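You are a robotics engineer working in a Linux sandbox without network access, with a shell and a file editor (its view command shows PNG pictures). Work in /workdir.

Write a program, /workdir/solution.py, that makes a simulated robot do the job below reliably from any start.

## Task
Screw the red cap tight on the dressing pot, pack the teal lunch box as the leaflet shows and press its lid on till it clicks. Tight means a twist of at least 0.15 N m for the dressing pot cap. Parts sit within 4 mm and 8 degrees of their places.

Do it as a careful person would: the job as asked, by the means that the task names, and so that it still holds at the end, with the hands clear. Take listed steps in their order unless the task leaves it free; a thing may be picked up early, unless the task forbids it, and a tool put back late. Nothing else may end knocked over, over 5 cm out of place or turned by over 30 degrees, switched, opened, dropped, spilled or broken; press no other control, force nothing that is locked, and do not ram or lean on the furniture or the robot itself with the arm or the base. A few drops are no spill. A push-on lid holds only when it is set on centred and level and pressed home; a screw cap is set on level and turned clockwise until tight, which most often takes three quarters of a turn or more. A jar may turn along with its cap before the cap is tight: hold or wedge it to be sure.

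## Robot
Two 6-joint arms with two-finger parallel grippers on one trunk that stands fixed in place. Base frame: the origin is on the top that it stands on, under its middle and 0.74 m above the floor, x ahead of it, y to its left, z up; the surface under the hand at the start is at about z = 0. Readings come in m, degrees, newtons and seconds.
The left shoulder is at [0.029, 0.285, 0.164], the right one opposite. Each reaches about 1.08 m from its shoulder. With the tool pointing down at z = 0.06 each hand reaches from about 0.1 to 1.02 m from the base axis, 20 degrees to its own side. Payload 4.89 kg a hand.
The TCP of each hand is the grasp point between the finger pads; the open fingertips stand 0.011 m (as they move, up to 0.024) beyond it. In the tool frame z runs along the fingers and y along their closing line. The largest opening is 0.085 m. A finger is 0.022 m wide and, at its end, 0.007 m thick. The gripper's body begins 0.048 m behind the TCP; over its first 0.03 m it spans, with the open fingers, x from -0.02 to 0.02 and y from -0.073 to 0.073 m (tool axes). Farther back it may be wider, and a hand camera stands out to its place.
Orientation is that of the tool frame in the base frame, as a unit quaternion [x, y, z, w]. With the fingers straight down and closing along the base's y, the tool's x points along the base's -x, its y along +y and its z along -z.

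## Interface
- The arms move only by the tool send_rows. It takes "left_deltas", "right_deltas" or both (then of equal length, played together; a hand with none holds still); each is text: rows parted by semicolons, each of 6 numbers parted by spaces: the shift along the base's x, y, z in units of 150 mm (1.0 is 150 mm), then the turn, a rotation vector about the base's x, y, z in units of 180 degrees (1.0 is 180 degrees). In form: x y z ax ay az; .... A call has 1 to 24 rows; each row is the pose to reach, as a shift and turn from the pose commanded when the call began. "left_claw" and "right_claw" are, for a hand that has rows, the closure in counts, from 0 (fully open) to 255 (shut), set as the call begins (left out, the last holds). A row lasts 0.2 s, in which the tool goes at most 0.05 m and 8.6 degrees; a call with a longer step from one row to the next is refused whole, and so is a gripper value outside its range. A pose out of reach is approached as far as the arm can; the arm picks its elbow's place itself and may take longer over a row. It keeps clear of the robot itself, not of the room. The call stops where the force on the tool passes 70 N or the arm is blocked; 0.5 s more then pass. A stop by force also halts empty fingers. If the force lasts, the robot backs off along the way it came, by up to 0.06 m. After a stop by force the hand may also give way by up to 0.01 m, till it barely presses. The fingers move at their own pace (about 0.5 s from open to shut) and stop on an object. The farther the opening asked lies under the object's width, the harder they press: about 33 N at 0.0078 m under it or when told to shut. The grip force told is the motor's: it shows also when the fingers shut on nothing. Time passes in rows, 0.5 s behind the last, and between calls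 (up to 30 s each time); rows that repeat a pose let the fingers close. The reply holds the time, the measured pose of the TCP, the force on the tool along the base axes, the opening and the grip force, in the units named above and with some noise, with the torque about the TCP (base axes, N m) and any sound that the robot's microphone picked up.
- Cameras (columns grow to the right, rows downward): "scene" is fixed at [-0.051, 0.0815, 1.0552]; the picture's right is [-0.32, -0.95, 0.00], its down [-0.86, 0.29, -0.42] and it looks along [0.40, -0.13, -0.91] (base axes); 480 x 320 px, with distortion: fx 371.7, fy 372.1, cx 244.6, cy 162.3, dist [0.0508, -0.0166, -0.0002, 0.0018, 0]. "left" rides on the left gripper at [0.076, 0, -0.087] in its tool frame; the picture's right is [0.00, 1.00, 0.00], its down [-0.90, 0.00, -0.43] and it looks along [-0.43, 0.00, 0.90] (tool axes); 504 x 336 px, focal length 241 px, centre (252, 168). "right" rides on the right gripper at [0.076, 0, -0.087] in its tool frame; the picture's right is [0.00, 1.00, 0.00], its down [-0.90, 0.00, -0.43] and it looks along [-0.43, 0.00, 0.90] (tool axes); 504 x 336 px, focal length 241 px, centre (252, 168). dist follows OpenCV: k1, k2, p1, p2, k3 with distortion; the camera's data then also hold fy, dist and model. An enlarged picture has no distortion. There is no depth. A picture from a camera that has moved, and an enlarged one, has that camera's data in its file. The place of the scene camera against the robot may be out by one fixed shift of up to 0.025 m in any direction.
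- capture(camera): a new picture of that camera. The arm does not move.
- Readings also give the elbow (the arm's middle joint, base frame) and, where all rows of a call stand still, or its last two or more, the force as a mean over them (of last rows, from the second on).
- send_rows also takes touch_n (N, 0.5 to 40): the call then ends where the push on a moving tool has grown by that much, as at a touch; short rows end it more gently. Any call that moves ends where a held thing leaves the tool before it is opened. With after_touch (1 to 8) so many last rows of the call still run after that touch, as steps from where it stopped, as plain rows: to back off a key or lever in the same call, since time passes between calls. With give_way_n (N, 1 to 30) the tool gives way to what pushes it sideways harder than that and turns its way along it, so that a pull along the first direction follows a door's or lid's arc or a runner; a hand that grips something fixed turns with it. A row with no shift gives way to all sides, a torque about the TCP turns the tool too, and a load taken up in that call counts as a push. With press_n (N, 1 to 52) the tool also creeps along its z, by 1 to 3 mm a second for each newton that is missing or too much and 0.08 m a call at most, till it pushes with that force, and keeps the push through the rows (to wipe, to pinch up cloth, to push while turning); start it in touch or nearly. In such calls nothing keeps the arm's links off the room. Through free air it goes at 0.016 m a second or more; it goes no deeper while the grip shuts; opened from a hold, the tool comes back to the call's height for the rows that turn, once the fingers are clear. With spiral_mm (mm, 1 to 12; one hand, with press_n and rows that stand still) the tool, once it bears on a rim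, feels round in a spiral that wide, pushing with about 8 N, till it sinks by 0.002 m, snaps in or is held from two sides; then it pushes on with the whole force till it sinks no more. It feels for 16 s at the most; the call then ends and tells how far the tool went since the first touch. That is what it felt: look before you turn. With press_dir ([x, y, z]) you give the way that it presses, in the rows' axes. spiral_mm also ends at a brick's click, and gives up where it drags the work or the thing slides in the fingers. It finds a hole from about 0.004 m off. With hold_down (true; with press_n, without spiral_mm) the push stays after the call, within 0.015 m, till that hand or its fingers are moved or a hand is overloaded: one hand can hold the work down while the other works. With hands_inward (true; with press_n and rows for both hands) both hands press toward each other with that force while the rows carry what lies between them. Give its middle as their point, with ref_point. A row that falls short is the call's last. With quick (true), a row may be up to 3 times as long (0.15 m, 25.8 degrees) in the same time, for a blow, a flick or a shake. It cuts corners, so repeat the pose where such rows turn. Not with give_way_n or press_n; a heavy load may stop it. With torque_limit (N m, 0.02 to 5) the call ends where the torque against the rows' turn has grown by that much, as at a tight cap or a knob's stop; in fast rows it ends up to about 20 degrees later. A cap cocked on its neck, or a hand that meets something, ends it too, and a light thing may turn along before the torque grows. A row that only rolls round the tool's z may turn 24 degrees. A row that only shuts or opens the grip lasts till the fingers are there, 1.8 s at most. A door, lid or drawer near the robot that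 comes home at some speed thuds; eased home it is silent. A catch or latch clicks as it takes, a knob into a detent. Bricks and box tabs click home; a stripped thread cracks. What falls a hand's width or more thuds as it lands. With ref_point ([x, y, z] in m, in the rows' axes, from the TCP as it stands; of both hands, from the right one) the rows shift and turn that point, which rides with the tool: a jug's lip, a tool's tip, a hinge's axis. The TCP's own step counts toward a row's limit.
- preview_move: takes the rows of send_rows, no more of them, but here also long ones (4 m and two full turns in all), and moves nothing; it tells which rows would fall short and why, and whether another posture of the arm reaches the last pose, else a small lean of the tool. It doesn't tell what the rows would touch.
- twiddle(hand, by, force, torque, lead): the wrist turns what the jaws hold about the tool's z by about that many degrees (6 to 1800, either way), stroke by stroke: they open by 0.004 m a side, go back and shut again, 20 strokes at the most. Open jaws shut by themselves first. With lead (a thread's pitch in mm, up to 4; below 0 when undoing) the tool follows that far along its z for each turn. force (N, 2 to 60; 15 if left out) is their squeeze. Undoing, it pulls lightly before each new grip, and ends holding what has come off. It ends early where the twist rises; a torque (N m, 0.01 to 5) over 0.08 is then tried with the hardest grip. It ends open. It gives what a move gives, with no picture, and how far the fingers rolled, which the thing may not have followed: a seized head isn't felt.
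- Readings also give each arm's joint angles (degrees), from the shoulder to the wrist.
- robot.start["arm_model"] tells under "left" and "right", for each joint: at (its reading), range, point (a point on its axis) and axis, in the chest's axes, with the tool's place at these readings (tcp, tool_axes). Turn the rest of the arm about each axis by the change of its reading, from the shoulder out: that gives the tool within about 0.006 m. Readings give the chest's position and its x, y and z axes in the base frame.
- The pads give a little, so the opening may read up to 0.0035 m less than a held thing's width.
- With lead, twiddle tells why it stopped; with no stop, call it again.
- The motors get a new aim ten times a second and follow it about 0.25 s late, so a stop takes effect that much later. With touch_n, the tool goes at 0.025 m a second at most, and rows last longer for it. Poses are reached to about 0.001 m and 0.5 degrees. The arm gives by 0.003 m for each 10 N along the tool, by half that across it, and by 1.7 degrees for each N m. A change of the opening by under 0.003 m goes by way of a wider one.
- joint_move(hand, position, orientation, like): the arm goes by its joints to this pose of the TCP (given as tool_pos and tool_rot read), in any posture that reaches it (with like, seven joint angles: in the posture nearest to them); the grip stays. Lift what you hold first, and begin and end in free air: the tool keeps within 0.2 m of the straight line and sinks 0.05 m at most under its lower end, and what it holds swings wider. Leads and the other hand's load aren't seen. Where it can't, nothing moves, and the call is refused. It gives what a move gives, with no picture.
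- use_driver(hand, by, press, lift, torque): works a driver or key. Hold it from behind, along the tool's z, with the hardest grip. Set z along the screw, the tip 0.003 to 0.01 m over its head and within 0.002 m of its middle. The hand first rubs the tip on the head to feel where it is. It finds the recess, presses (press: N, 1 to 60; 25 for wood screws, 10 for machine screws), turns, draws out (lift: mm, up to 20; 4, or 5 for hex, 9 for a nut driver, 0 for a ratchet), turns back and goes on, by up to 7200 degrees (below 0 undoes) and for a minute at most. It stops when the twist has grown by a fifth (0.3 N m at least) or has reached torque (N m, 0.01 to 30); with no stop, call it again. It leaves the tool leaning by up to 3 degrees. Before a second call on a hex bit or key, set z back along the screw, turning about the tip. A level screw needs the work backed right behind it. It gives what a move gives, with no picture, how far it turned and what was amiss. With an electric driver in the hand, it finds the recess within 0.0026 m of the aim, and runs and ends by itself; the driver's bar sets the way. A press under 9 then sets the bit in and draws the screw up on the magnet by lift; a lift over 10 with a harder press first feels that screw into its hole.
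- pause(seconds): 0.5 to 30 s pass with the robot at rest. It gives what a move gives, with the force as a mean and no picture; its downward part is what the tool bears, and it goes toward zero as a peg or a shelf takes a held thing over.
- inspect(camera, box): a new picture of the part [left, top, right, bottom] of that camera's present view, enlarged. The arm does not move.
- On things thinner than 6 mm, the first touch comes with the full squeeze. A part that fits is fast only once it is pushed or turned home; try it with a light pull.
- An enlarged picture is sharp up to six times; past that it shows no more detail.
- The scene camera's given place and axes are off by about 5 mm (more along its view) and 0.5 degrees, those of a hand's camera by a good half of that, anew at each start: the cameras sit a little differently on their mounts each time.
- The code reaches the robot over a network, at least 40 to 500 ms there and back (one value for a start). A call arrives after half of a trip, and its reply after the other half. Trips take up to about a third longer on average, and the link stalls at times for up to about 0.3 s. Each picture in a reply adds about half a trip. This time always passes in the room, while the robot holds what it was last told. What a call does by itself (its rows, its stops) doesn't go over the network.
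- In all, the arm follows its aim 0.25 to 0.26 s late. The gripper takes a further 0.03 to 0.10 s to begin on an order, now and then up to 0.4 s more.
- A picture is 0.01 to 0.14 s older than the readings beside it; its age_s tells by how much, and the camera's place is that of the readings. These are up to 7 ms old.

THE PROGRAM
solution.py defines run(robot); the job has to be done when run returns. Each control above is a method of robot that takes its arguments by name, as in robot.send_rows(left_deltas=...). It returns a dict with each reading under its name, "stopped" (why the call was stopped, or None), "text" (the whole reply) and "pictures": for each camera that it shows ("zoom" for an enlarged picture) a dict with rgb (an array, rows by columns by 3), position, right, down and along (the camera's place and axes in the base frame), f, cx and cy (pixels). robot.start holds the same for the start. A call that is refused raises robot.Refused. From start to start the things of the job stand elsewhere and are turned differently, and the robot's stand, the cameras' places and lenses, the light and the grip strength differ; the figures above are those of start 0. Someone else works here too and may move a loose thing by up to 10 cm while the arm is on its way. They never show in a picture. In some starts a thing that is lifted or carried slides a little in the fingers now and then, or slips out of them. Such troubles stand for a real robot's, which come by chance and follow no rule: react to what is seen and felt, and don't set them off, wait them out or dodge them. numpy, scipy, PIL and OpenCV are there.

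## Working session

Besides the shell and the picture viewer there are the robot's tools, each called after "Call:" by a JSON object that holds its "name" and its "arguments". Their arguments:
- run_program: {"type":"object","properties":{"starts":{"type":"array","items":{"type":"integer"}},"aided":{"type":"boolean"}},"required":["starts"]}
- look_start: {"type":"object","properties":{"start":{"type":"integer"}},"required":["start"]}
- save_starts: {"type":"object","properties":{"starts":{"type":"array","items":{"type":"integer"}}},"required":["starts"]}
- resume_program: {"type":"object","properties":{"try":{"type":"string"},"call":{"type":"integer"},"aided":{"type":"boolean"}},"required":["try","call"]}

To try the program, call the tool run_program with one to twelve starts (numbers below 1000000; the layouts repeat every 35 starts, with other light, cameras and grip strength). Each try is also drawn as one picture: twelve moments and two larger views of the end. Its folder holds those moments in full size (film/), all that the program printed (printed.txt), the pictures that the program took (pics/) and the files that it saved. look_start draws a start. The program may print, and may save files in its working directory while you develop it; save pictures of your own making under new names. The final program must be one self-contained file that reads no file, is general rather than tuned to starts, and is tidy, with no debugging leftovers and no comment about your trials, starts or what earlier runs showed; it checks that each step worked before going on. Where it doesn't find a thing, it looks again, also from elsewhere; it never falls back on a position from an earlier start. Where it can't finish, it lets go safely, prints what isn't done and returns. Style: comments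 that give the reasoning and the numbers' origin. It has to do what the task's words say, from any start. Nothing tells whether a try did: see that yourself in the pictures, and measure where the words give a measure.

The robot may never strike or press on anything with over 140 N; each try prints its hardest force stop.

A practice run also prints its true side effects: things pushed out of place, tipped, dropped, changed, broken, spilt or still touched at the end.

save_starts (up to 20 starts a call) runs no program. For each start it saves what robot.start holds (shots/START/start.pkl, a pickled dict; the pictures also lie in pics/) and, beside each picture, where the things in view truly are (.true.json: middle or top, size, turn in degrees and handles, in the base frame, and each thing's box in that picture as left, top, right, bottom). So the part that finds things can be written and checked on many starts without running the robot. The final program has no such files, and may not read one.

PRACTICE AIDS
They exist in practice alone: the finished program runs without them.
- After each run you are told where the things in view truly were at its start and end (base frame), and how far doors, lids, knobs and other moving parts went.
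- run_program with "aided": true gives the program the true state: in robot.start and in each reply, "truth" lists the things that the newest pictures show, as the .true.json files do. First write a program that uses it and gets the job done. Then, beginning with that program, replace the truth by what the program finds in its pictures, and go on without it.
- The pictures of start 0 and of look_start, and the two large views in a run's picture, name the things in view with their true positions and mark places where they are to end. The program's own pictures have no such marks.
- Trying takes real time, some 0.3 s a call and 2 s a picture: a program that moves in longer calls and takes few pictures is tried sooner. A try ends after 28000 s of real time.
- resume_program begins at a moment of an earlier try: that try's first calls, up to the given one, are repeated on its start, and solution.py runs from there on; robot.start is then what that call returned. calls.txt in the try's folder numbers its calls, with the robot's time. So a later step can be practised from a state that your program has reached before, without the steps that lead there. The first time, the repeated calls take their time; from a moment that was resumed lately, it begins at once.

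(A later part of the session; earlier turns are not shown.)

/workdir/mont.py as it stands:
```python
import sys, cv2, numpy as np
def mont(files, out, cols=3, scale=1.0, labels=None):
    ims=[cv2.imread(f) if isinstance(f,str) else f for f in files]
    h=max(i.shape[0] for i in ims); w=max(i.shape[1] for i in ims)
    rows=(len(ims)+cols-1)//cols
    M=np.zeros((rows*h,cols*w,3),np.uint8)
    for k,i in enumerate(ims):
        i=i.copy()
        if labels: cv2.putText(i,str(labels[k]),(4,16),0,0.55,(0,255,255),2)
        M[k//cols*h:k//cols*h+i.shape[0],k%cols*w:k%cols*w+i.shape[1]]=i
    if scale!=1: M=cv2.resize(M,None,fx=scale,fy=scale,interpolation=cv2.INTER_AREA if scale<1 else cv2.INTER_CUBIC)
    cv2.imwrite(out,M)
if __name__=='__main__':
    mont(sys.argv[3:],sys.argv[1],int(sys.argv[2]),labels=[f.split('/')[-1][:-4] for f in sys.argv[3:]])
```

View /workdir/v/a.png

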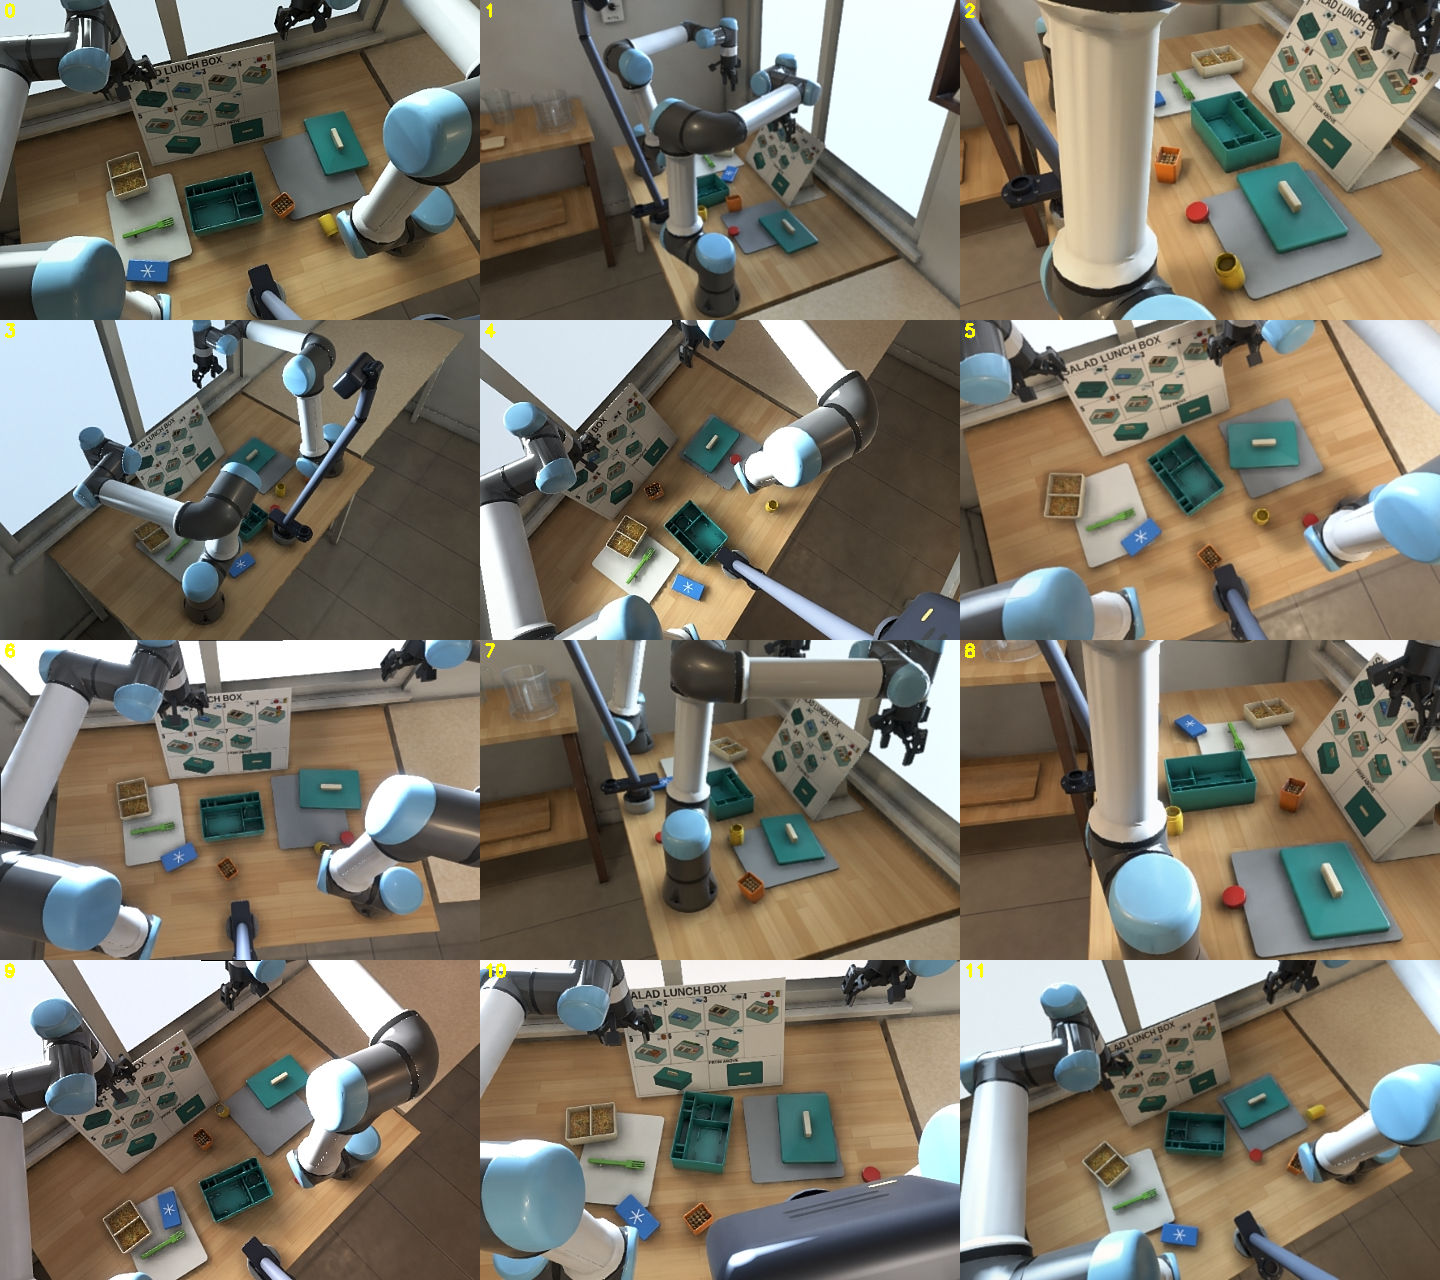

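View /workdir/v/b.png

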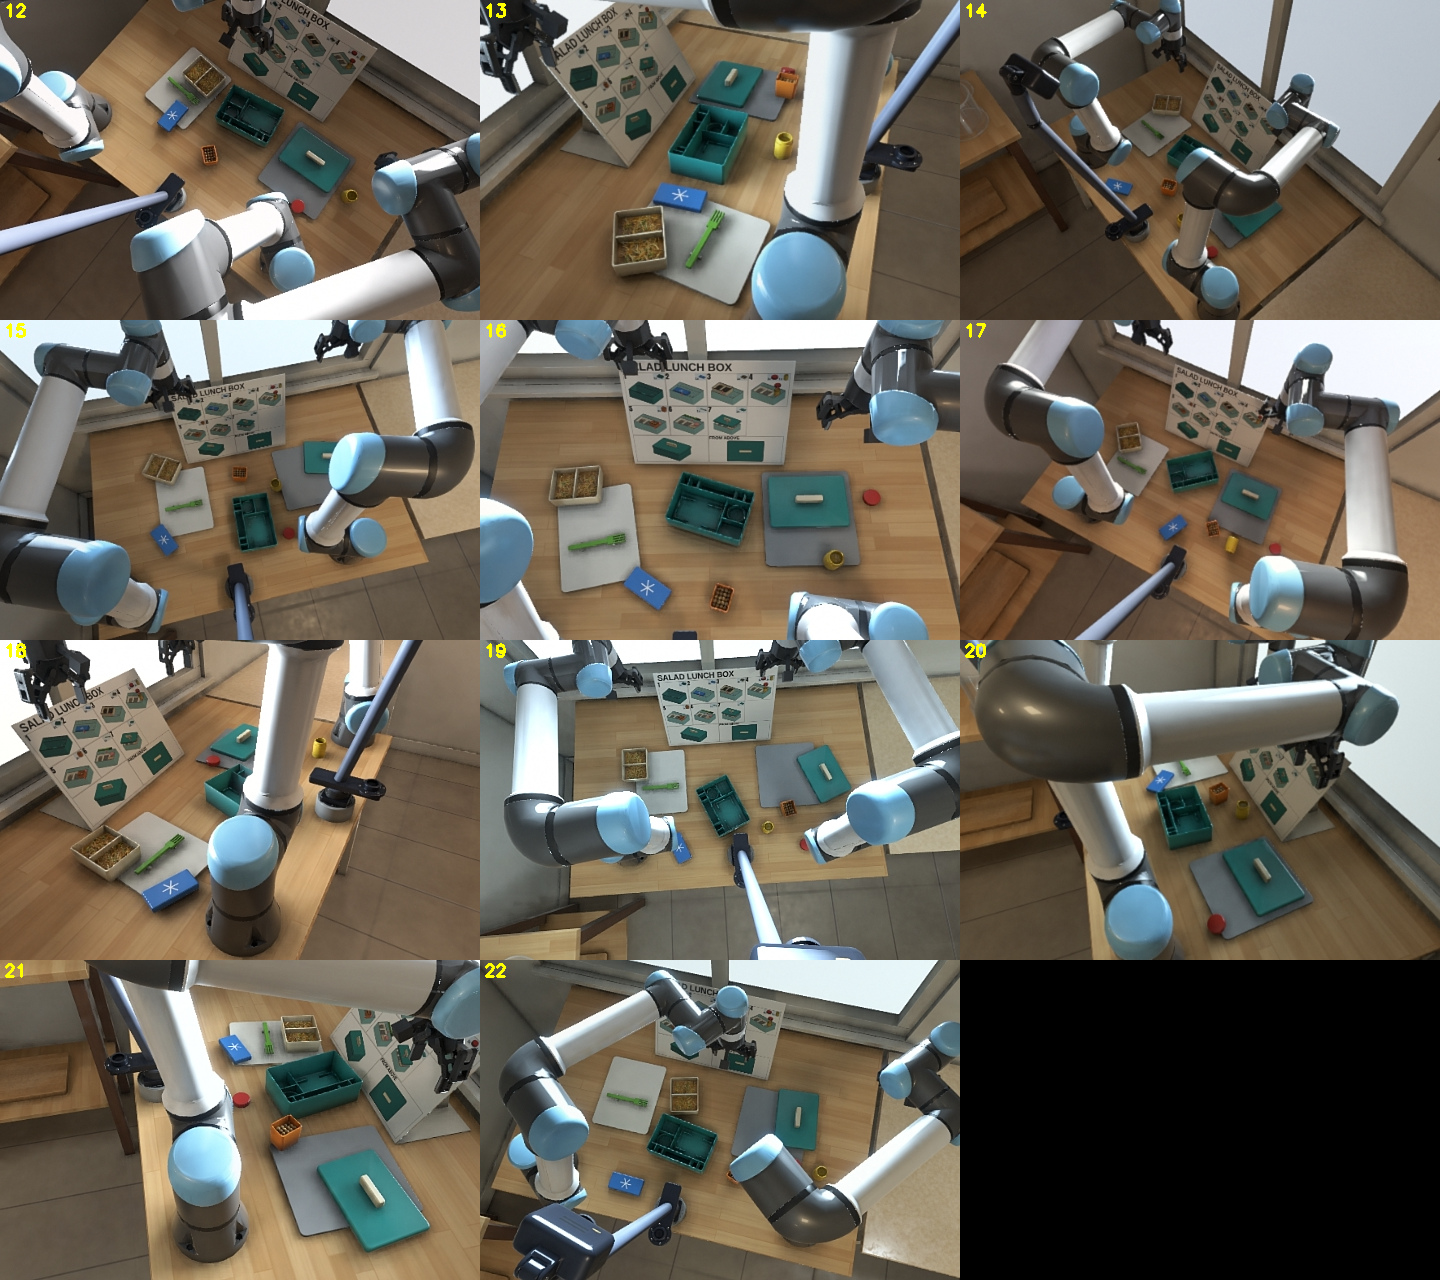

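```bash
cd /workdir; for n in "teal" "ice" "salad" "chick" "dressing pot \[" "pot cap" "fork" "lid" "leafl"; do grep "$n" v/starts.txt | sed -E 's/^ +[a-z ]+//; s/\] \[[^]]*\]/]/' | tr '\n' ';' | sed "s/^/$n: /"; echo; echo; done; python3 -c "
import pickle
s=pickle.load(open('shots/3/start.pkl','rb'))
print(s.keys()); print({k:(v if k!='rgb' else v.shape) for k,v in s['pictures']['scene'].items()}); print({k:(v if k!='rgb' else v.shape) for k,v in s['pictures']['left'].items()})
for i in range(23):
    s=pickle.load(open(f'shots/{i}/start.pkl','rb'))
    print(i,s['pictures']['left']['f'],s['pictures']['right']['f'],s['pictures']['left']['rgb'].shape,s['pictures']['scene']['f'],s['arm_model']['left']['point'][0],s['arm_model']['right']['point'][0], 'dist' in s['pictures']['left'])
"
```

```text
teal: [0.278, 0.027, 0.033] -94.0 0;[0.204, 0.092, 0.033] -174.0 0;[0.372, 0.114, 0.033] -87.0 0;[0.189, 0.054, 0.033] 175.0 0;[0.183, -0.012, 0.033] -9.0 0;[0.352, 0.004, 0.033] 16.0 0;[0.344, 0.002, 0.033] -87.0 0;[0.28, -0.067, 0.033] -87.0 0;[0.217, 0.039, 0.033] -179.0 0;[0.215, -0.08, 0.033] -107.0 0;[0.37, 0.07, 0.033] -13.0 0;[0.378, -0.007, 0.033] 59.0 0;[0.384, -0.048, 0.033] 98.0 0;[0.345, 0.026, 0.033] -88.0 0;[0.374, 0.11, 0.033] -73.0 0;[0.208, -0.101, 0.033] -3.0 0;[0.373, -0.055, 0.033] -109.0 0;[0.375, 0.114, 0.033] 131.0 0;[0.219, 0.091, 0.033] 162.0 0;[0.189, 0.056, 0.033] 23.0 0;[0.25, -0.032, 0.033] 87.0 0;[0.377, -0.106, 0.033] -171.0 0;[0.219, 0.016, 0.033] 81.0 0;

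ice: [0.169, 0.275, 0.015] 69.0 8;[0.381, 0.203, 0.012] -132.0 4;[0.21, 0.325, 0.014] -179.0 6;[0.053, 0.219, 0.008] -104.0 0;[0.096, 0.162, 0.008] 12.0 0;[0.231, 0.183, 0.016] -70.0 0;[0.231, 0.185, 0.016] -69.0 11;[0.11, 0.086, 0.014] 172.0 6;[0.216, 0.336, 0.015] 110.0 8;[0.314, 0.118, 0.016] -24.0 0;[0.161, 0.244, 0.013] 41.0 6;[0.113, 0.185, 0.012] -125.0 5;[0.229, 0.176, 0.016] 179.0 0;[0.346, 0.2, 0.016] 6.0 0;[0.05, 0.212, 0.008] -55.0 0;[0.22, 0.241, 0.015] 26.0 7;[0.177, 0.103, 0.013] -125.0 5;[0.132, 0.077, 0.008] -26.0 0;[0.227, 0.431, 0.016] -116.0 0;[0.042, 0.234, 0.008] -157.0 0;[0.226, 0.177, 0.016] 43.0 8;[0.223, 0.102, 0.016] -77.0 0;[0.049, 0.168, 0.008] -92.0 0;

salad: [0.454, 0.272, 0.026] 2.0 6;[0.448, 0.412, 0.028] -124.0 0;[0.463, 0.439, 0.028] -179.0 0;[0.401, 0.348, 0.028] -9.0 0;[0.381, 0.145, 0.028] 96.0 0;[0.417, 0.349, 0.028] 158.0 0;[0.438, 0.327, 0.028] -172.0 0;[0.396, 0.216, 0.027] -69.0 6;[0.456, 0.34, 0.028] -169.0 0;[0.356, 0.24, 0.028] 176.0 0;[0.42, 0.365, 0.028] 94.0 0;[0.418, 0.302, 0.028] 19.0 0;[0.406, 0.171, 0.028] 83.0 0;[0.367, 0.335, 0.028] -60.0 0;[0.464, 0.432, 0.028] 135.0 0;[0.496, 0.209, 0.027] -120.0 6;[0.446, 0.305, 0.027] 94.0 8;[0.391, 0.443, 0.028] -140.0 0;[0.415, 0.417, 0.028] 173.0 0;[0.378, 0.391, 0.028] 1.0 0;[0.455, 0.349, 0.028] -173.0 0;[0.417, 0.112, 0.028] -99.0 0;[0.389, 0.057, 0.02] 14.0 0;

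chick: [0.218, -0.131, 0.034] 109.0 11;[0.299, -0.03, 0.033] -8.0 14;[0.195, 0.053, 0.028] 59.0 0;[0.059, -0.295, 0.028] 7.0 0;[0.408, -0.044, 0.028] -118.0 0;[0.109, 0.02, 0.028] 20.0 0;[0.175, 0.03, 0.028] 32.0 0;[0.208, -0.495, 0.032] 111.0 13;[0.401, -0.044, 0.028] 50.0 0;[0.418, -0.109, 0.028] -179.0 0;[0.138, 0.095, 0.028] 124.0 0;[0.129, -0.257, 0.028] 119.0 0;[0.191, -0.021, 0.028] -133.0 0;[0.231, -0.273, 0.036] 1.0 0;[0.204, 0.064, 0.028] -56.0 0;[0.409, -0.09, 0.028] -105.0 0;[0.147, -0.081, 0.028] -18.0 0;[0.197, -0.072, 0.033] 41.0 8;[0.164, -0.195, 0.034] -167.0 12;[0.396, 0.031, 0.028] -164.0 0;[0.263, -0.249, 0.036] 22.0 0;[0.164, -0.181, 0.028] -21.0 0;

dressing pot [: [0.128, -0.235, 0.021] -86.0 90;[0.154, -0.031, 0.028] -141.0 0;[0.208, -0.237, 0.032] 171.0 15;[0.134, -0.156, 0.028] -34.0 0;[0.006, -0.256, 0.028] 148.0 0;[0.164, -0.157, 0.028] -27.0 0;[0.211, -0.279, 0.033] 143.0 17;[0.244, -0.287, 0.036] 41.0 0;[0.115, -0.083, 0.028] 13.0 0;[0.457, -0.228, 0.033] -51.0 17;[0.259, -0.431, 0.021] -2.0 90;[0.358, -0.477, 0.028] -178.0 0;[0.176, -0.029, 0.028] -154.0 0;[0.157, -0.089, 0.028] 175.0 0;[0.334, -0.221, 0.032] 13.0 14;[0.235, -0.36, 0.036] -32.0 0;[0.176, -0.164, 0.021] -84.0 90;[0.129, -0.257, 0.028] -64.0 0;[0.096, -0.111, 0.028] -75.0 0;[0.442, -0.065, 0.028] -114.0 0;[0.228, -0.448, 0.028] -39.0 0;

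pot cap: [0.236, -0.163, 0.015] -105.0 0;[0.211, -0.08, 0.012] 180.0 13;[0.1, -0.072, 0.007] -86.0 0;[0.228, -0.338, 0.015] 63.0 0;[0.104, -0.289, 0.007] -158.0 0;[0.242, -0.37, 0.015] 158.0 0;[0.036, -0.19, 0.007] 29.0 0;[0.204, -0.293, 0.012] 11.0 13;[0.103, -0.27, 0.007] -104.0 0;[0.225, -0.35, 0.007] 61.0 0;[0.223, -0.158, 0.012] -167.0 15;[0.231, -0.361, 0.015] -67.0 0;[0.254, -0.39, 0.014] -178.0 19;[0.169, -0.253, 0.007] 25.0 0;[0.143, -0.224, 0.007] 134.0 0;[0.406, -0.488, 0.007] 83.0 0;[0.244, -0.326, 0.007] 99.0 0;[0.412, -0.049, 0.015] 1.0 0;[0.022, -0.255, 0.007] 36.0 0;[0.228, -0.389, 0.015] -146.0 21;[0.197, -0.092, 0.007] -179.0 0;

fork: [0.282, 0.25, 0.02] -90.0 0;[0.333, 0.353, 0.02] -89.0 0;[0.33, 0.363, 0.02] -89.0 0;[0.286, 0.316, 0.02] -90.0 0;[0.282, 0.2, 0.02] -90.0 0;[0.306, 0.251, 0.02] -89.0 0;[0.332, 0.269, 0.02] -85.0 0;[0.332, 0.25, 0.02] -90.0 0;[0.242, 0.194, 0.02] -102.0 0;[0.306, 0.299, 0.02] -100.0 0;[0.273, 0.266, 0.02] -96.0 0;[0.325, 0.205, 0.02] -95.0 0;[0.255, 0.282, 0.02] -94.0 0;[0.33, 0.366, 0.02] -84.0 0;[0.332, 0.15, 0.02] -90.0 0;[0.292, 0.239, 0.02] -80.0 0;[0.286, 0.37, 0.02] -92.0 0;[0.311, 0.359, 0.02] -98.0 0;[0.285, 0.297, 0.02] -89.0 0;[0.329, 0.248, 0.02] -86.0 0;[0.324, 0.128, 0.02] -99.0 0;[0.332, 0.25, 0.02] -90.0 0;

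lid: [0.371, -0.367, 0.024] 177.0 3;[0.428, -0.242, 0.025] 94.0 3;[0.384, -0.123, 0.026] 87.0 0;[0.35, -0.228, 0.026] -92.0 0;[0.344, -0.337, 0.026] -91.0 0;[0.367, -0.249, 0.026] -108.0 0;[0.418, -0.342, 0.026] 83.0 0;[0.404, -0.331, 0.026] 82.0 0;[0.388, -0.302, 0.026] -92.0 0;[0.412, -0.466, 0.026] 82.0 0;[0.371, -0.206, 0.026] 176.0 0;[0.396, -0.265, 0.026] -90.0 0;[0.396, -0.315, 0.026] -90.0 0;[0.396, -0.265, 0.026] -90.0 0;[0.404, -0.222, 0.026] -178.0 4;[0.407, -0.469, 0.026] 76.0 0;[0.396, -0.315, 0.026] -90.0 0;[0.396, -0.147, 0.026] -87.0 0;[0.382, -0.207, 0.026] 84.0 0;[0.298, -0.359, 0.025] 22.0 4;[0.394, -0.298, 0.026] -86.0 0;[0.389, -0.433, 0.026] 98.0 0;[0.4, -0.341, 0.025] -174.0 4;

leafl: [0.559, -0.015, 0.133] -93.0 0;[0.606, 0.1, 0.133] -90.0 0;[0.606, 0.082, 0.133] -88.0 0;[0.567, 0.029, 0.133] -90.0 0;[0.573, -0.072, 0.133] -90.0 0;[0.607, 0.012, 0.133] -88.0 0;[0.606, 0.0, 0.133] -90.0 0;[0.609, -0.062, 0.133] -90.0 0;[0.6, -0.04, 0.133] -89.0 0;[0.605, -0.048, 0.133] -91.0 0;[0.609, 0.046, 0.133] -89.0 0;[0.62, -0.022, 0.133] -90.0 0;[0.62, -0.053, 0.133] -89.0 0;[0.605, -0.059, 0.133] -89.0 0;[0.618, 0.111, 0.133] -89.0 0;[0.606, -0.1, 0.133] -90.0 0;[0.61, -0.053, 0.133] -92.0 0;[0.609, 0.123, 0.133] -90.0 0;[0.621, 0.154, 0.133] -89.0 0;[0.556, 0.05, 0.133] -90.0 0;[0.606, 0.0, 0.133] -90.0 0;[0.606, -0.1, 0.133] -90.0 0;[0.62, -0.004, 0.133] -91.0 0;

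dict_keys(['stopped', 'text', 'time', 'left_tool_pos', 'left_tool_rot', 'left_ft_force', 'left_wrist_torque', 'left_opening', 'left_grip_force', 'left_joint angles', 'left_elbow', 'right_tool_pos', 'right_tool_rot', 'right_ft_force', 'right_wrist_torque', 'right_opening', 'right_grip_force', 'right_joint angles', 'right_elbow', 'chest position', 'chest axes', 'pictures', 'arm_model'])
{'position': array([-0.4281,  0.7928,  1.5398]), 'right': array([-0.7821, -0.6232,  0.    ]), 'down': array([-0.4975,  0.6244, -0.6022]), 'along': array([ 0.3753, -0.471 , -0.7983]), 'f': 427.6, 'cx': 244.6, 'cy': 162.3, 'fy': 428.1, 'dist': array([ 0.0508, -0.0166, -0.0002,  0.0018,  0.    ]), 'model': 'radial', 'age_s': 0.082, 'rgb': (320, 480, 3)}
{'position': array([0.4264, 0.3813, 0.3675]), 'right': array([-4.e-04,  1.e+00,  5.e-04]), 'down': array([9.030e-01, 1.000e-04, 4.297e-01]), 'along': array([ 4.297e-01,  6.000e-04, -9.030e-01]), 'f': 240.9, 'cx': 252.0, 'cy': 168.0, 'age_s': 0.034, 'rgb': (336, 504, 3)}
0 240.9 240.9 (336, 504, 3) 371.7 [0.06, 0.42, 0.0] [0.06, -0.42, 0.0] False
1 240.9 240.9 (336, 504, 3) 427.6 [0.06, 0.42, 0.0] [0.06, -0.42, 0.0] False
2 240.9 240.9 (336, 504, 3) 427.6 [0.06, 0.42, 0.0] [0.06, -0.42, 0.0] False
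3 240.9 240.9 (336, 504, 3) 427.6 [0.06, 0.42, 0.0] [0.06, -0.42, 0.0] False
4 240.9 240.9 (336, 504, 3) 285.5 [0.06, 0.42, 0.0] [0.06, -0.42, 0.0] False
5 240.9 240.9 (336, 504, 3) 368.1 [0.06, 0.42, 0.0] [0.06, -0.42, 0.0] False
6 240.9 240.9 (336, 504, 3) 340.6 [0.06, 0.42, 0.0] [0.06, -0.42, 0.0] False
7 240.9 240.9 (336, 504, 3) 427.6 [0.06, 0.42, 0.0] [0.06, -0.42, 0.0] False
8 240.9 240.9 (336, 504, 3) 427.6 [0.06, 0.42, 0.0] [0.06, -0.42, 0.0] False
9 240.9 240.9 (336, 504, 3) 330.1 [0.06, 0.42, 0.0] [0.06, -0.42, 0.0] False
10 240.9 240.9 (336, 504, 3) 427.6 [0.06, 0.42, 0.0] [0.06, -0.42, 0.0] False
11 240.9 240.9 (336, 504, 3) 304.7 [0.06, 0.42, 0.0] [0.06, -0.42, 0.0] False
12 240.9 240.9 (336, 504, 3) 294.3 [0.06, 0.42, 0.0] [0.06, -0.42, 0.0] False
13 240.9 240.9 (336, 504, 3) 401.3 [0.06, 0.42, 0.0] [0.06, -0.42, 0.0] False
14 240.9 240.9 (336, 504, 3) 427.6 [0.06, 0.42, 0.0] [0.06, -0.42, 0.0] False
15 240.9 240.9 (336, 504, 3) 278.8 [0.06, 0.42, 0.0] [0.06, -0.42, 0.0] False
16 240.9 240.9 (336, 504, 3) 403.6 [0.06, 0.42, 0.0] [0.06, -0.42, 0.0] False
17 240.9 240.9 (336, 504, 3) 259.6 [0.06, 0.42, 0.0] [0.06, -0.42, 0.0] False
18 240.9 240.9 (336, 504, 3) 375.9 [0.06, 0.42, 0.0] [0.06, -0.42, 0.0] False
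19 240.9 240.9 (336, 504, 3) 288.4 [0.06, 0.42, 0.0] [0.06, -0.42, 0.0] False
20 240.9 240.9 (336, 504, 3) 315.6 [0.06, 0.42, 0.0] [0.06, -0.42, 0.0] False
21 240.9 240.9 (336, 504, 3) 427.6 [0.06, 0.42, 0.0] [0.06, -0.42, 0.0] False
22 240.9 240.9 (336, 504, 3) 427.6 [0.06, 0.42, 0.0] [0.06, -0.42, 0.0] False
```

Call:
{"name": "look_start", "arguments": {"start": 16}}

```text
time: 0.0
left_tool_pos: [0.6412, 0.0903, 0.2795]
left_tool_rot: [0.0, 1.0, 0.0, 0.0]
left_ft_force: [0.0, -0.3, 0.3]
left_wrist_torque: [0.01, -0.01, 0.01]
left_opening: 0.0853
left_grip_force: 0.0
left_joint angles: [18.0, 22.7, 0.0, 72.4, 95.1, 90.0, 18.0]
left_elbow: [0.213, 0.3634, 0.5572]
right_tool_pos: [0.4453, -0.3414, 0.3466]
right_tool_rot: [0.0, 1.0, 0.0, 0.0]
right_ft_force: [0.4, 0.0, 1.1]
right_wrist_torque: [-0.01, 0.02, -0.01]
right_opening: 0.0854
right_grip_force: 0.0
right_joint angles: [-8.4, -16.7, 0.0, 104.1, 87.4, 90.0, -8.4]
right_elbow: [-0.0617, -0.3921, 0.5731]
chest position: [-0.0001, -0.0001, 0.164]
chest axes: [[1.0, 0.0, 0.0], [0.0, 1.0, 0.0], [0.0, 0.0, 1.0]]
pictures: runs/004_start16/pics/000_scene.png, runs/004_start16/pics/000_right.png, runs/004_start16/pics/000_left.png
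```

```bash
cd /workdir; python3 -c "
from mont import *
mont(['runs/004_start16/pics/000_scene.png'],'v/a.png',1,2.5)"; cat runs/004_start16/pics/*.json | head -c 1500; ls runs/004_start16 runs/004_start16/pics; which gcc g++ cc; pip list 2>/dev/null
```

```text
{"position": [0.564, 0.0893, 0.3653], "right": [-0.0001, 1.0, 0.0001], "down": [0.9025, -0.0, 0.4307], "along": [0.4307, 0.0001, -0.9025], "f": 240.9, "cx": 252.0, "cy": 168.0, "age_s": 0.09}{"position": [0.3683, -0.3416, 0.433], "right": [0.0005, 1.0, 0.0002], "down": [0.9025, -0.0005, 0.4309], "along": [0.4309, 0.0, -0.9025], "f": 240.9, "cx": 252.0, "cy": 168.0, "age_s": 0.084}{"position": [0.0364, -0.0961, 1.0579], "right": [-0.0117, -0.9999, 0.0], "down": [-0.9348, 0.0109, -0.3549], "along": [0.3549, -0.0041, -0.9349], "f": 403.6, "cx": 244.6, "cy": 162.3, "fy": 404.0, "dist": [0.0508, -0.0166, -0.0002, 0.0018, 0], "model": "radial", "age_s": 0.096}runs/004_start16:
pics

runs/004_start16/pics:
000_left.json
000_left.png
000_right.json
000_right.png
000_scene.json
000_scene.pngwhich: no gcc in (/usr/local/sbin:/usr/local/bin:/usr/sbin:/usr/bin:/sbin:/bin)
which: no g++ in (/usr/local/sbin:/usr/local/bin:/usr/sbin:/usr/bin:/sbin:/bin)
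which: no cc in (/usr/local/sbin:/usr/local/bin:/usr/sbin:/usr/bin:/sbin:/bin)
```

View /workdir/v/a.png

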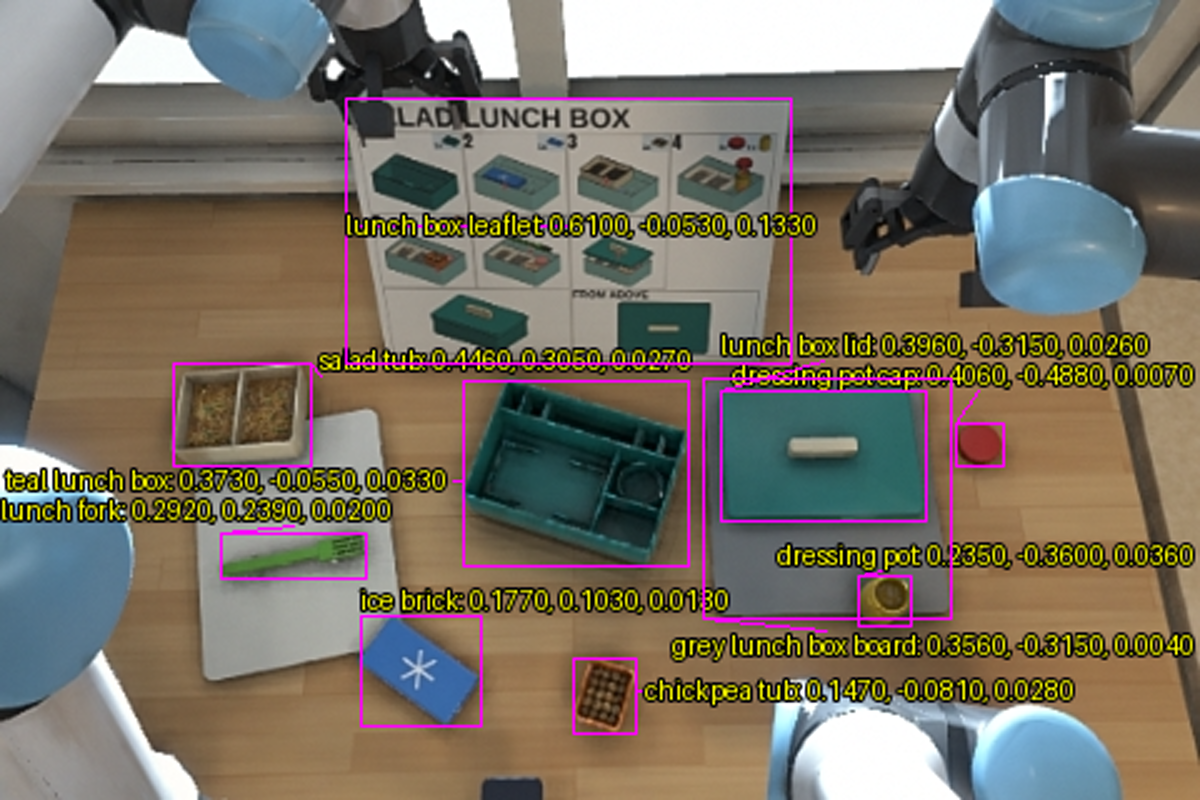

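```bash
cd /workdir; cat > dev.py <<'E'
import numpy as np, pickle, time
from scipy.spatial.transform import Rotation as Rot
def down(yaw):
    return Rot.from_euler('z',yaw,degrees=True)*Rot.from_quat([0,1,0,0])
class Dev:
    def __init__(s,robot):
        s.r=robot; s.last=robot.start; s.n=0
    def pose(s,h):
        return np.array(s.last[h+'_tool_pos']),Rot.from_quat(s.last[h+'_tool_rot'])
    def upd(s,r):
        if 'left_tool_pos' in r: s.last=r
        return r
    def move(s,h,p,R=None,step=0.045,ang=8,hold=0,**kw):
        p0,R0=s.pose(h)
        if R is None: R=R0
        d=np.array(p)-p0; w=(R*R0.inv()).as_rotvec(degrees=True)
        n=int(max(1,np.ceil(np.linalg.norm(d)/step),np.ceil(np.linalg.norm(w)/ang)))
        if n+hold>24:
            s.move(h,p0+d/2,Rot.from_rotvec(w/2,degrees=True)*R0,step,ang,**kw)
            return s.move(h,p,R,step,ang,hold,**kw)
        rows=[np.r_[d*k/n/0.15,w*k/n/180] for k in list(range(1,n+1))+[n]*hold]
        txt=';'.join(' '.join('%.5f'%v for v in r) for r in rows)
        if 'claw' in kw: kw[h+'_claw']=kw.pop('claw')
        r=s.upd(s.r.send_rows(**{h+'_deltas':txt},**kw))
        p1,R1=s.pose(h)
        print('move',h,np.round(p,4),'err',np.round((p1-p)*1000,1),round((R1*R.inv()).magnitude()*57.3,1),'F',r[h+'_ft_force'],'op',r[h+'_opening'],'stop',r['stopped'],'pics',list(r.get('pictures',{})),'t',r['time'])
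        return r
E
cat > solution.py <<'E'
import sys; sys.path.insert(0,'/workdir')
from dev import *
def run(robot):
    d=Dev(robot)
    r=d.move('left',[0.6412,0.09,0.42])
    print(r['text'])
    R=Rot.from_euler('y',-25,degrees=True)*down(0)
    r=d.move('left',[0.42,0.0,0.40],R)
    r=d.move('left',[0.42,-0.05,0.25],R)
    r=robot.capture(camera='left'); print(r['text'])
    for b in [[40,60,200,170],[170,60,330,170],[300,60,460,170],[40,150,200,260],[170,150,330,260],[300,150,460,260]]:
        r=robot.inspect(camera='left',box=b); print(r['text'])
E
```

```text
(no output)
```

Call:
{"name": "run_program", "arguments": {"starts": [16]}}

```text
start 16: the program ran to its end; ended at 7 s after 10 calls; force stops 0; side effects: none; picture: runs/005_start16/film.png
truly, at the start (base frame, m): teal lunch box middle [0.373, -0.055, 0.033], turned -109.0 degrees; ice brick middle [0.177, 0.103, 0.013], turned -125.0 degrees; salad tub middle [0.446, 0.305, 0.027], turned 94.0 degrees; chickpea tub middle [0.147, -0.081, 0.028], turned -18.0 degrees; dressing pot middle [0.235, -0.36, 0.036], turned -32.0 degrees; lunch fork middle [0.292, 0.239, 0.02], turned -80.0 degrees; dressing pot cap middle [0.406, -0.488, 0.007], turned 83.0 degrees; lunch box lid middle [0.396, -0.315, 0.026], turned -90.0 degrees; lunch box leaflet middle [0.61, -0.053, 0.133], turned -92.0 degrees; grey lunch box board middle [0.356, -0.315, 0.004], turned -90.0 degrees
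truly, at the end (base frame, m): teal lunch box middle [0.373, -0.055, 0.033], turned -109.0 degrees; ice brick middle [0.177, 0.103, 0.013], turned -125.0 degrees; salad tub middle [0.446, 0.305, 0.027], turned 94.0 degrees; chickpea tub middle [0.147, -0.081, 0.028], turned -18.0 degrees; dressing pot middle [0.235, -0.36, 0.036], turned -32.0 degrees; lunch fork middle [0.292, 0.239, 0.02], turned -80.0 degrees; dressing pot cap middle [0.406, -0.488, 0.007], turned 83.0 degrees; lunch box lid middle [0.396, -0.315, 0.026], turned -90.0 degrees; lunch box leaflet middle [0.61, -0.053, 0.133], turned -92.0 degrees; grey lunch box board middle [0.356, -0.315, 0.004], turned -90.0 degrees; white lunch box board middle [0.316, 0.243, 0.008], turned -80.0 degrees
move left [0.6412 0.09   0.42  ] err [ 0.1 -0.9 -1. ] 0.1 F [-0.3, -0.8, 0.1] op 0.0853 stop None pics [] t 1.5
time: 1.5
left_tool_pos: [0.6413, 0.0891, 0.419]
left_tool_rot: [0.0, 1.0, 0.0, 0.001]
left_ft_force: [-0.3, -0.8, 0.1]
left_wrist_torque: [-0.01, -0.02, 0.0]
left_opening: 0.0853
left_grip_force: 0.1
left_joint angles: [18.1, 24.9, 0.0, 48.5, 73.6, 90.0, 18.1]
left_elbow: [0.2246, 0.3573, 0.5499]
right_tool_pos: [0.4454, -0.3414, 0.3466]
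right_tool_rot: [0.0, 1.0, 0.0, 0.0]
right_ft_force: [-0.4, 0.5, -0.3]
right_wrist_torque: [-0.01, 0.01, -0.02]
right_opening: 0.0854
right_grip_force: 0.0
right_joint angles: [-8.4, -16.7, 0.0, 104.1, 87.5, 90.0, -8.4]
right_elbow: [-0.0617, -0.3921, 0.5731]
left joints allow a turn about the tool's z of: [190.0, -150.0]
chest position: [-0.0001, -0.0001, 0.164]
chest axes: [[1.0, 0.0, 0.0], [0.0, 1.0, 0.0], [0.0, 0.0, 1.0]]
move left [0.42 0.   0.4 ] err [-1.7  1.7  2.5] 0.2 F [-0.6, 0.6, -0.7] op 0.0853 stop None pics [] t 3.4
move left [ 0.42 -0.05  0.25] err [ 1.   0.7 -1. ] 0.4 F [-0.7, -0.4, 0.0] op 0.0853 stop None pics [] t 4.9
taken
3.05 times; it has an f, cx and cy of its own
3.05 times; it has an f, cx and cy of its own
3.05 times; it has an f, cx and cy of its own
3.05 times; it has an f, cx and cy of its own
3.05 times; it has an f, cx and cy of its own
3.05 times; it has an f, cx and cy of its own
```

```bash
cd /workdir; python3 -c "
from mont import *
import glob
f=sorted(glob.glob('runs/005_start16/pics/*.png'))[3:]
print(f)
mont([cv2.imread(x)[::-1,::-1] for x in f[::-1]],'v/a.png',3)"
```

```text
['runs/005_start16/pics/004_left.png', 'runs/005_start16/pics/006_zoom.png', 'runs/005_start16/pics/007_zoom.png', 'runs/005_start16/pics/008_zoom.png', 'runs/005_start16/pics/009_zoom.png', 'runs/005_start16/pics/010_zoom.png', 'runs/005_start16/pics/011_zoom.png']
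```

View /workdir/v/a.png

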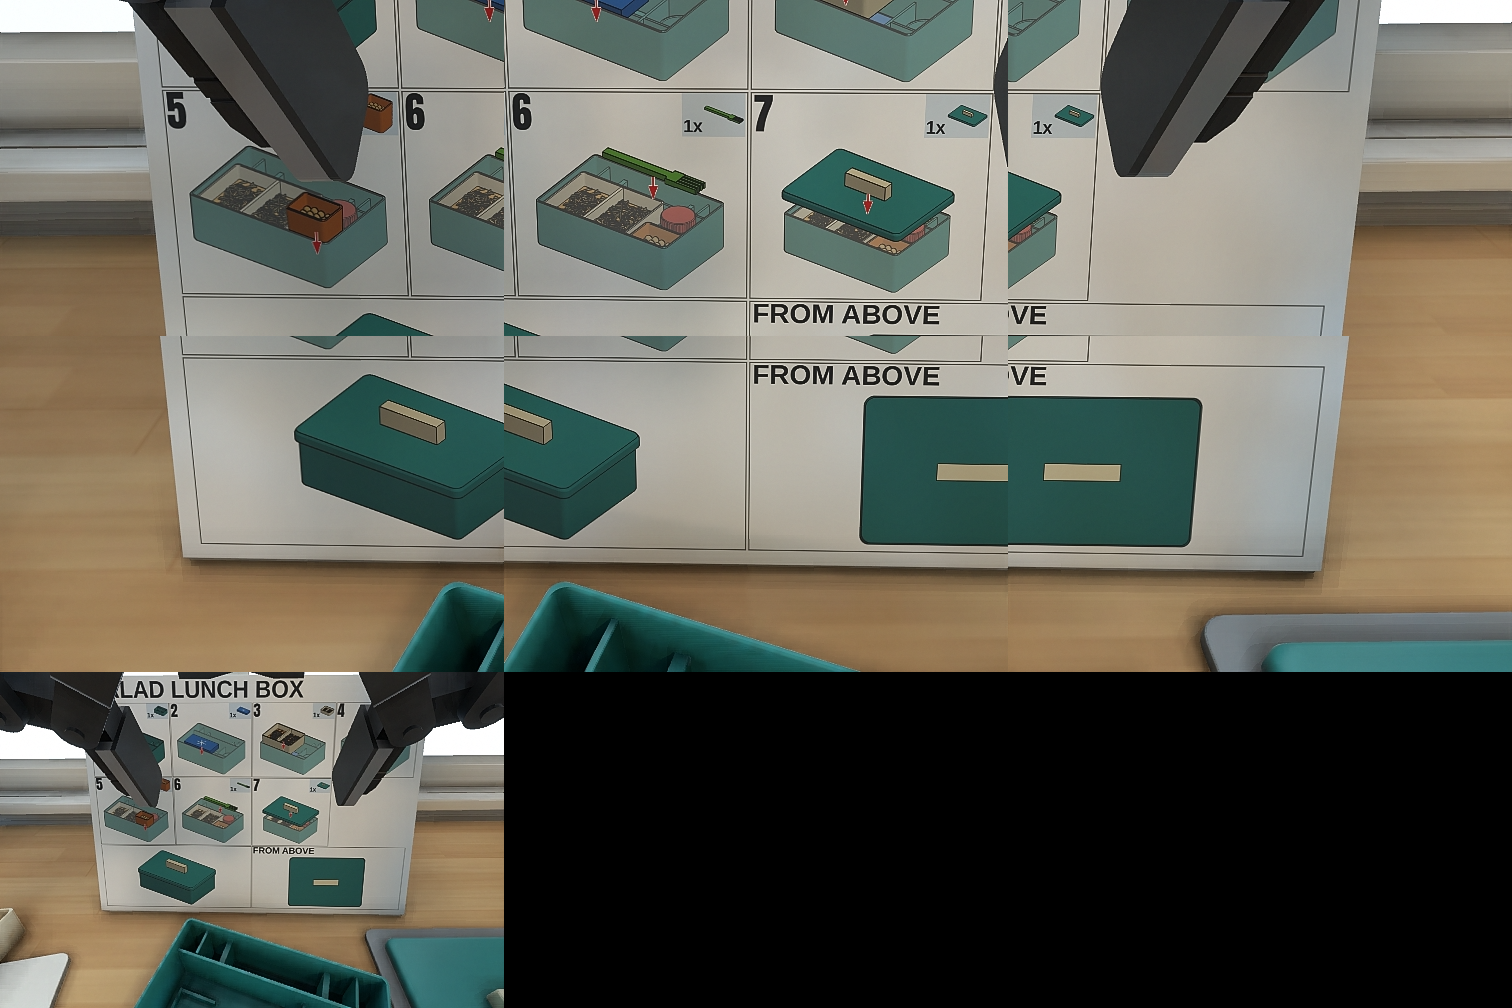

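```bash
cd /workdir; cat >> dev.py <<'E'
    def zoomat(s,h,p,half):
        """enlarge round world point p, half width in m"""
        P,R=s.pose(h)
        c=P+R.apply([0.076,0,-0.087]); r=R.apply([0,1,0]); dn=R.apply([-0.9026,0,-0.4305]); al=R.apply([-0.4305,0,0.9026])
        q=np.array(p)-c; z=q@al; u=252+240.9*(q@r)/z; v=168+240.9*(q@dn)/z; w=240.9*half/z
        b=[int(u-w),int(v-w*2/3),int(u+w),int(v+w*2/3)]
        b=[max(b[0],0),max(b[1],0),min(b[2],504),min(b[3],336)]
        r=s.r.inspect(camera=h,box=b); print(b,r['text'])
        return r
E
cat > solution.py <<'E'
import sys; sys.path.insert(0,'/workdir')
from dev import *
def run(robot):
    d=Dev(robot)
    r=d.move('left',[0.6412,0.09,0.42])
    R=Rot.from_euler('y',-25,degrees=True)*down(0)
    r=d.move('left',[0.45,0.0,0.42],R)
    r=d.move('left',[0.47,-0.05,0.33],R)
    r=robot.capture(camera='left')
    for y in [0.095,0.0,-0.1,-0.195]:
        d.zoomat('left',[0.625,y,0.19],0.065)
    # box from straight above with the camera vertical
    R=Rot.from_euler('y',25.5,degrees=True)*down(0)
    def cam_at(h,c,R): d.move(h,np.array(c)-R.apply([0.076,0,-0.087]),R,hold=2)
    cam_at('left',[0.373,-0.055,0.28],R)
    r=robot.capture(camera='left')
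    d.zoomat('left',[0.373,-0.055,0.03],0.14)
    for dx,dy in [(0.02,0.06),(-0.04,0.04),(0.0,-0.08),(-0.05,-0.04),(0.06,0.03)]:
        d.zoomat('left',[0.373+dx,-0.055+dy,0.03],0.06)
    for p,hw in [([0.292,0.239,0.02],0.09),([0.446,0.305,0.027],0.1),([0.177,0.103,0.013],0.1)]:
        d.move('left',[p[0]+0.076,p[1],0.15],down(0),hold=2)
        d.zoomat('left',p,hw)
        d.move('left',[p[0]-0.0,p[1],0.15],down(0),hold=2)
        d.zoomat('left',p,hw)
    d.move('left',[0.35,0.3,0.3],down(0))
    for p,hw in [([0.396,-0.315,0.026],0.14),([0.406,-0.488,0.007],0.05),([0.235,-0.36,0.036],0.06),([0.147,-0.081,0.028],0.07)]:
        d.move('right',[p[0]+0.076,p[1],0.15],down(0),hold=2)
        d.zoomat('right',p,hw)
        d.move('right',[p[0]-0.0,p[1],0.15],down(0),hold=2)
        d.zoomat('right',p,hw)
E
```

```text
(no output)
```

Call:
{"name": "run_program", "arguments": {"starts": [16], "aided": true}}

```text
start 16: the program ran to its end; ended at 44 s after 45 calls; force stops 0; side effects: none; picture: runs/006_start16/film.png
truly, at the start (base frame, m): teal lunch box middle [0.373, -0.055, 0.033], turned -109.0 degrees; ice brick middle [0.177, 0.103, 0.013], turned -125.0 degrees; salad tub middle [0.446, 0.305, 0.027], turned 94.0 degrees; chickpea tub middle [0.147, -0.081, 0.028], turned -18.0 degrees; dressing pot middle [0.235, -0.36, 0.036], turned -32.0 degrees; lunch fork middle [0.292, 0.239, 0.02], turned -80.0 degrees; dressing pot cap middle [0.406, -0.488, 0.007], turned 83.0 degrees; lunch box lid middle [0.396, -0.315, 0.026], turned -90.0 degrees; lunch box leaflet middle [0.61, -0.053, 0.133], turned -92.0 degrees; grey lunch box board middle [0.356, -0.315, 0.004], turned -90.0 degrees
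truly, at the end (base frame, m): teal lunch box middle [0.373, -0.055, 0.033], turned -109.0 degrees; ice brick middle [0.177, 0.103, 0.013], turned -125.0 degrees; salad tub middle [0.446, 0.305, 0.027], turned 94.0 degrees; chickpea tub middle [0.147, -0.081, 0.028], turned -18.0 degrees; dressing pot middle [0.235, -0.36, 0.036], turned -32.0 degrees; lunch fork middle [0.292, 0.239, 0.02], turned -80.0 degrees; dressing pot cap middle [0.406, -0.488, 0.007], turned 83.0 degrees; lunch box lid middle [0.396, -0.315, 0.026], turned -90.0 degrees; white lunch box board middle [0.316, 0.243, 0.008], turned -80.0 degrees; grey lunch box board middle [0.356, -0.315, 0.004], turned -90.0 degrees
0853 stop None pics [] t 13.6
[137, 0, 356, 126] 2.30 times; it has an f, cx and cy of its own
move left [0.292 0.239 0.15 ] err [0.  0.9 0.7] 0.2 F [0.6, -0.1, 0.1] op 0.0853 stop None pics [] t 15.4
[156, 78, 345, 204] 2.67 times; it has an f, cx and cy of its own
move left [0.522 0.305 0.15 ] err [-3.2 -4.2 -1.9] 0.2 F [0.2, 1.0, 0.2] op 0.0853 stop None pics [] t 18.1
[130, 0, 384, 142] 1.98 times; it has an f, cx and cy of its own
move left [0.446 0.305 0.15 ] err [-0.9  0.4  2.1] 0.3 F [0.1, 0.9, -0.2] op 0.0853 stop None pics [] t 19.9
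[144, 72, 359, 215] 2.34 times; it has an f, cx and cy of its own
move left [0.253 0.103 0.15 ] err [ 1.5  1.5 -1.9] 0.2 F [0.5, 0.1, -0.5] op 0.0853 stop None pics [] t 22.8
[129, 0, 371, 130] 2.08 times; it has an f, cx and cy of its own
move left [0.177 0.103 0.15 ] err [ 0.6 -1.   1.9] 0.3 F [0.4, 0.6, -0.9] op 0.0853 stop None pics [] t 24.6
[151, 71, 354, 206] 2.48 times; it has an f, cx and cy of its own
move left [0.35 0.3  0.3 ] err [ 3.4 -0.8  0.9] 0.4 F [-0.1, -0.7, 0.3] op 0.0853 stop None pics [] t 27.0
move right [ 0.472 -0.315  0.15 ] err [-0.6 -0.6  0.5] 0.0 F [0.0, -0.2, 0.2] op 0.0854 stop None pics [] t 29.2
[76, 0, 429, 171] 1.43 times; it has an f, cx and cy of its own
move right [ 0.396 -0.315  0.15 ] err [ 0.6 -0.1 -1.1] 0.0 F [-0.2, -0.2, -0.3] op 0.0854 stop None pics [] t 31.0
[100, 42, 404, 245] 1.65 times; it has an f, cx and cy of its own
move right [ 0.482 -0.488  0.15 ] err [-0.3  1.2  0.2] 0.0 F [-0.2, 0.5, 0.9] op 0.0854 stop None pics [] t 33.4
[192, 14, 308, 92] 4.31 times; it has an f, cx and cy of its own
move right [ 0.406 -0.488  0.15 ] err [-1.7  0.5 -0.8] 0.0 F [-0.1, -0.9, -0.5] op 0.0854 stop None pics [] t 35.3
[201, 105, 301, 172] 5.01 times; it has an f, cx and cy of its own
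move right [ 0.311 -0.36   0.15 ] err [ 1.5 -0.9  0.8] 0.0 F [0.1, 0.1, 0.5] op 0.0854 stop None pics [] t 37.5
[173, 0, 332, 103] 3.17 times; it has an f, cx and cy of its own
move right [ 0.235 -0.36   0.15 ] err [1.4 0.5 1.4] 0.1 F [-0.7, 0.4, 0.3] op 0.0854 stop None pics [] t 39.3
[184, 100, 318, 190] 3.73 times; it has an f, cx and cy of its own
move right [ 0.223 -0.081  0.15 ] err [-0.6 -1.8 -1.5] 0.0 F [0.4, 0.2, 0.8] op 0.0854 stop None pics [] t 42.2
[164, 0, 344, 113] 2.80 times; it has an f, cx and cy of its own
move right [ 0.147 -0.081  0.15 ] err [-1.8 -0.3 -2. ] 0.3 F [1.0, -0.3, -0.4] op 0.0854 stop None pics [] t 44.0
[175, 97, 328, 199] 3.29 times; it has an f, cx and cy of its own
```

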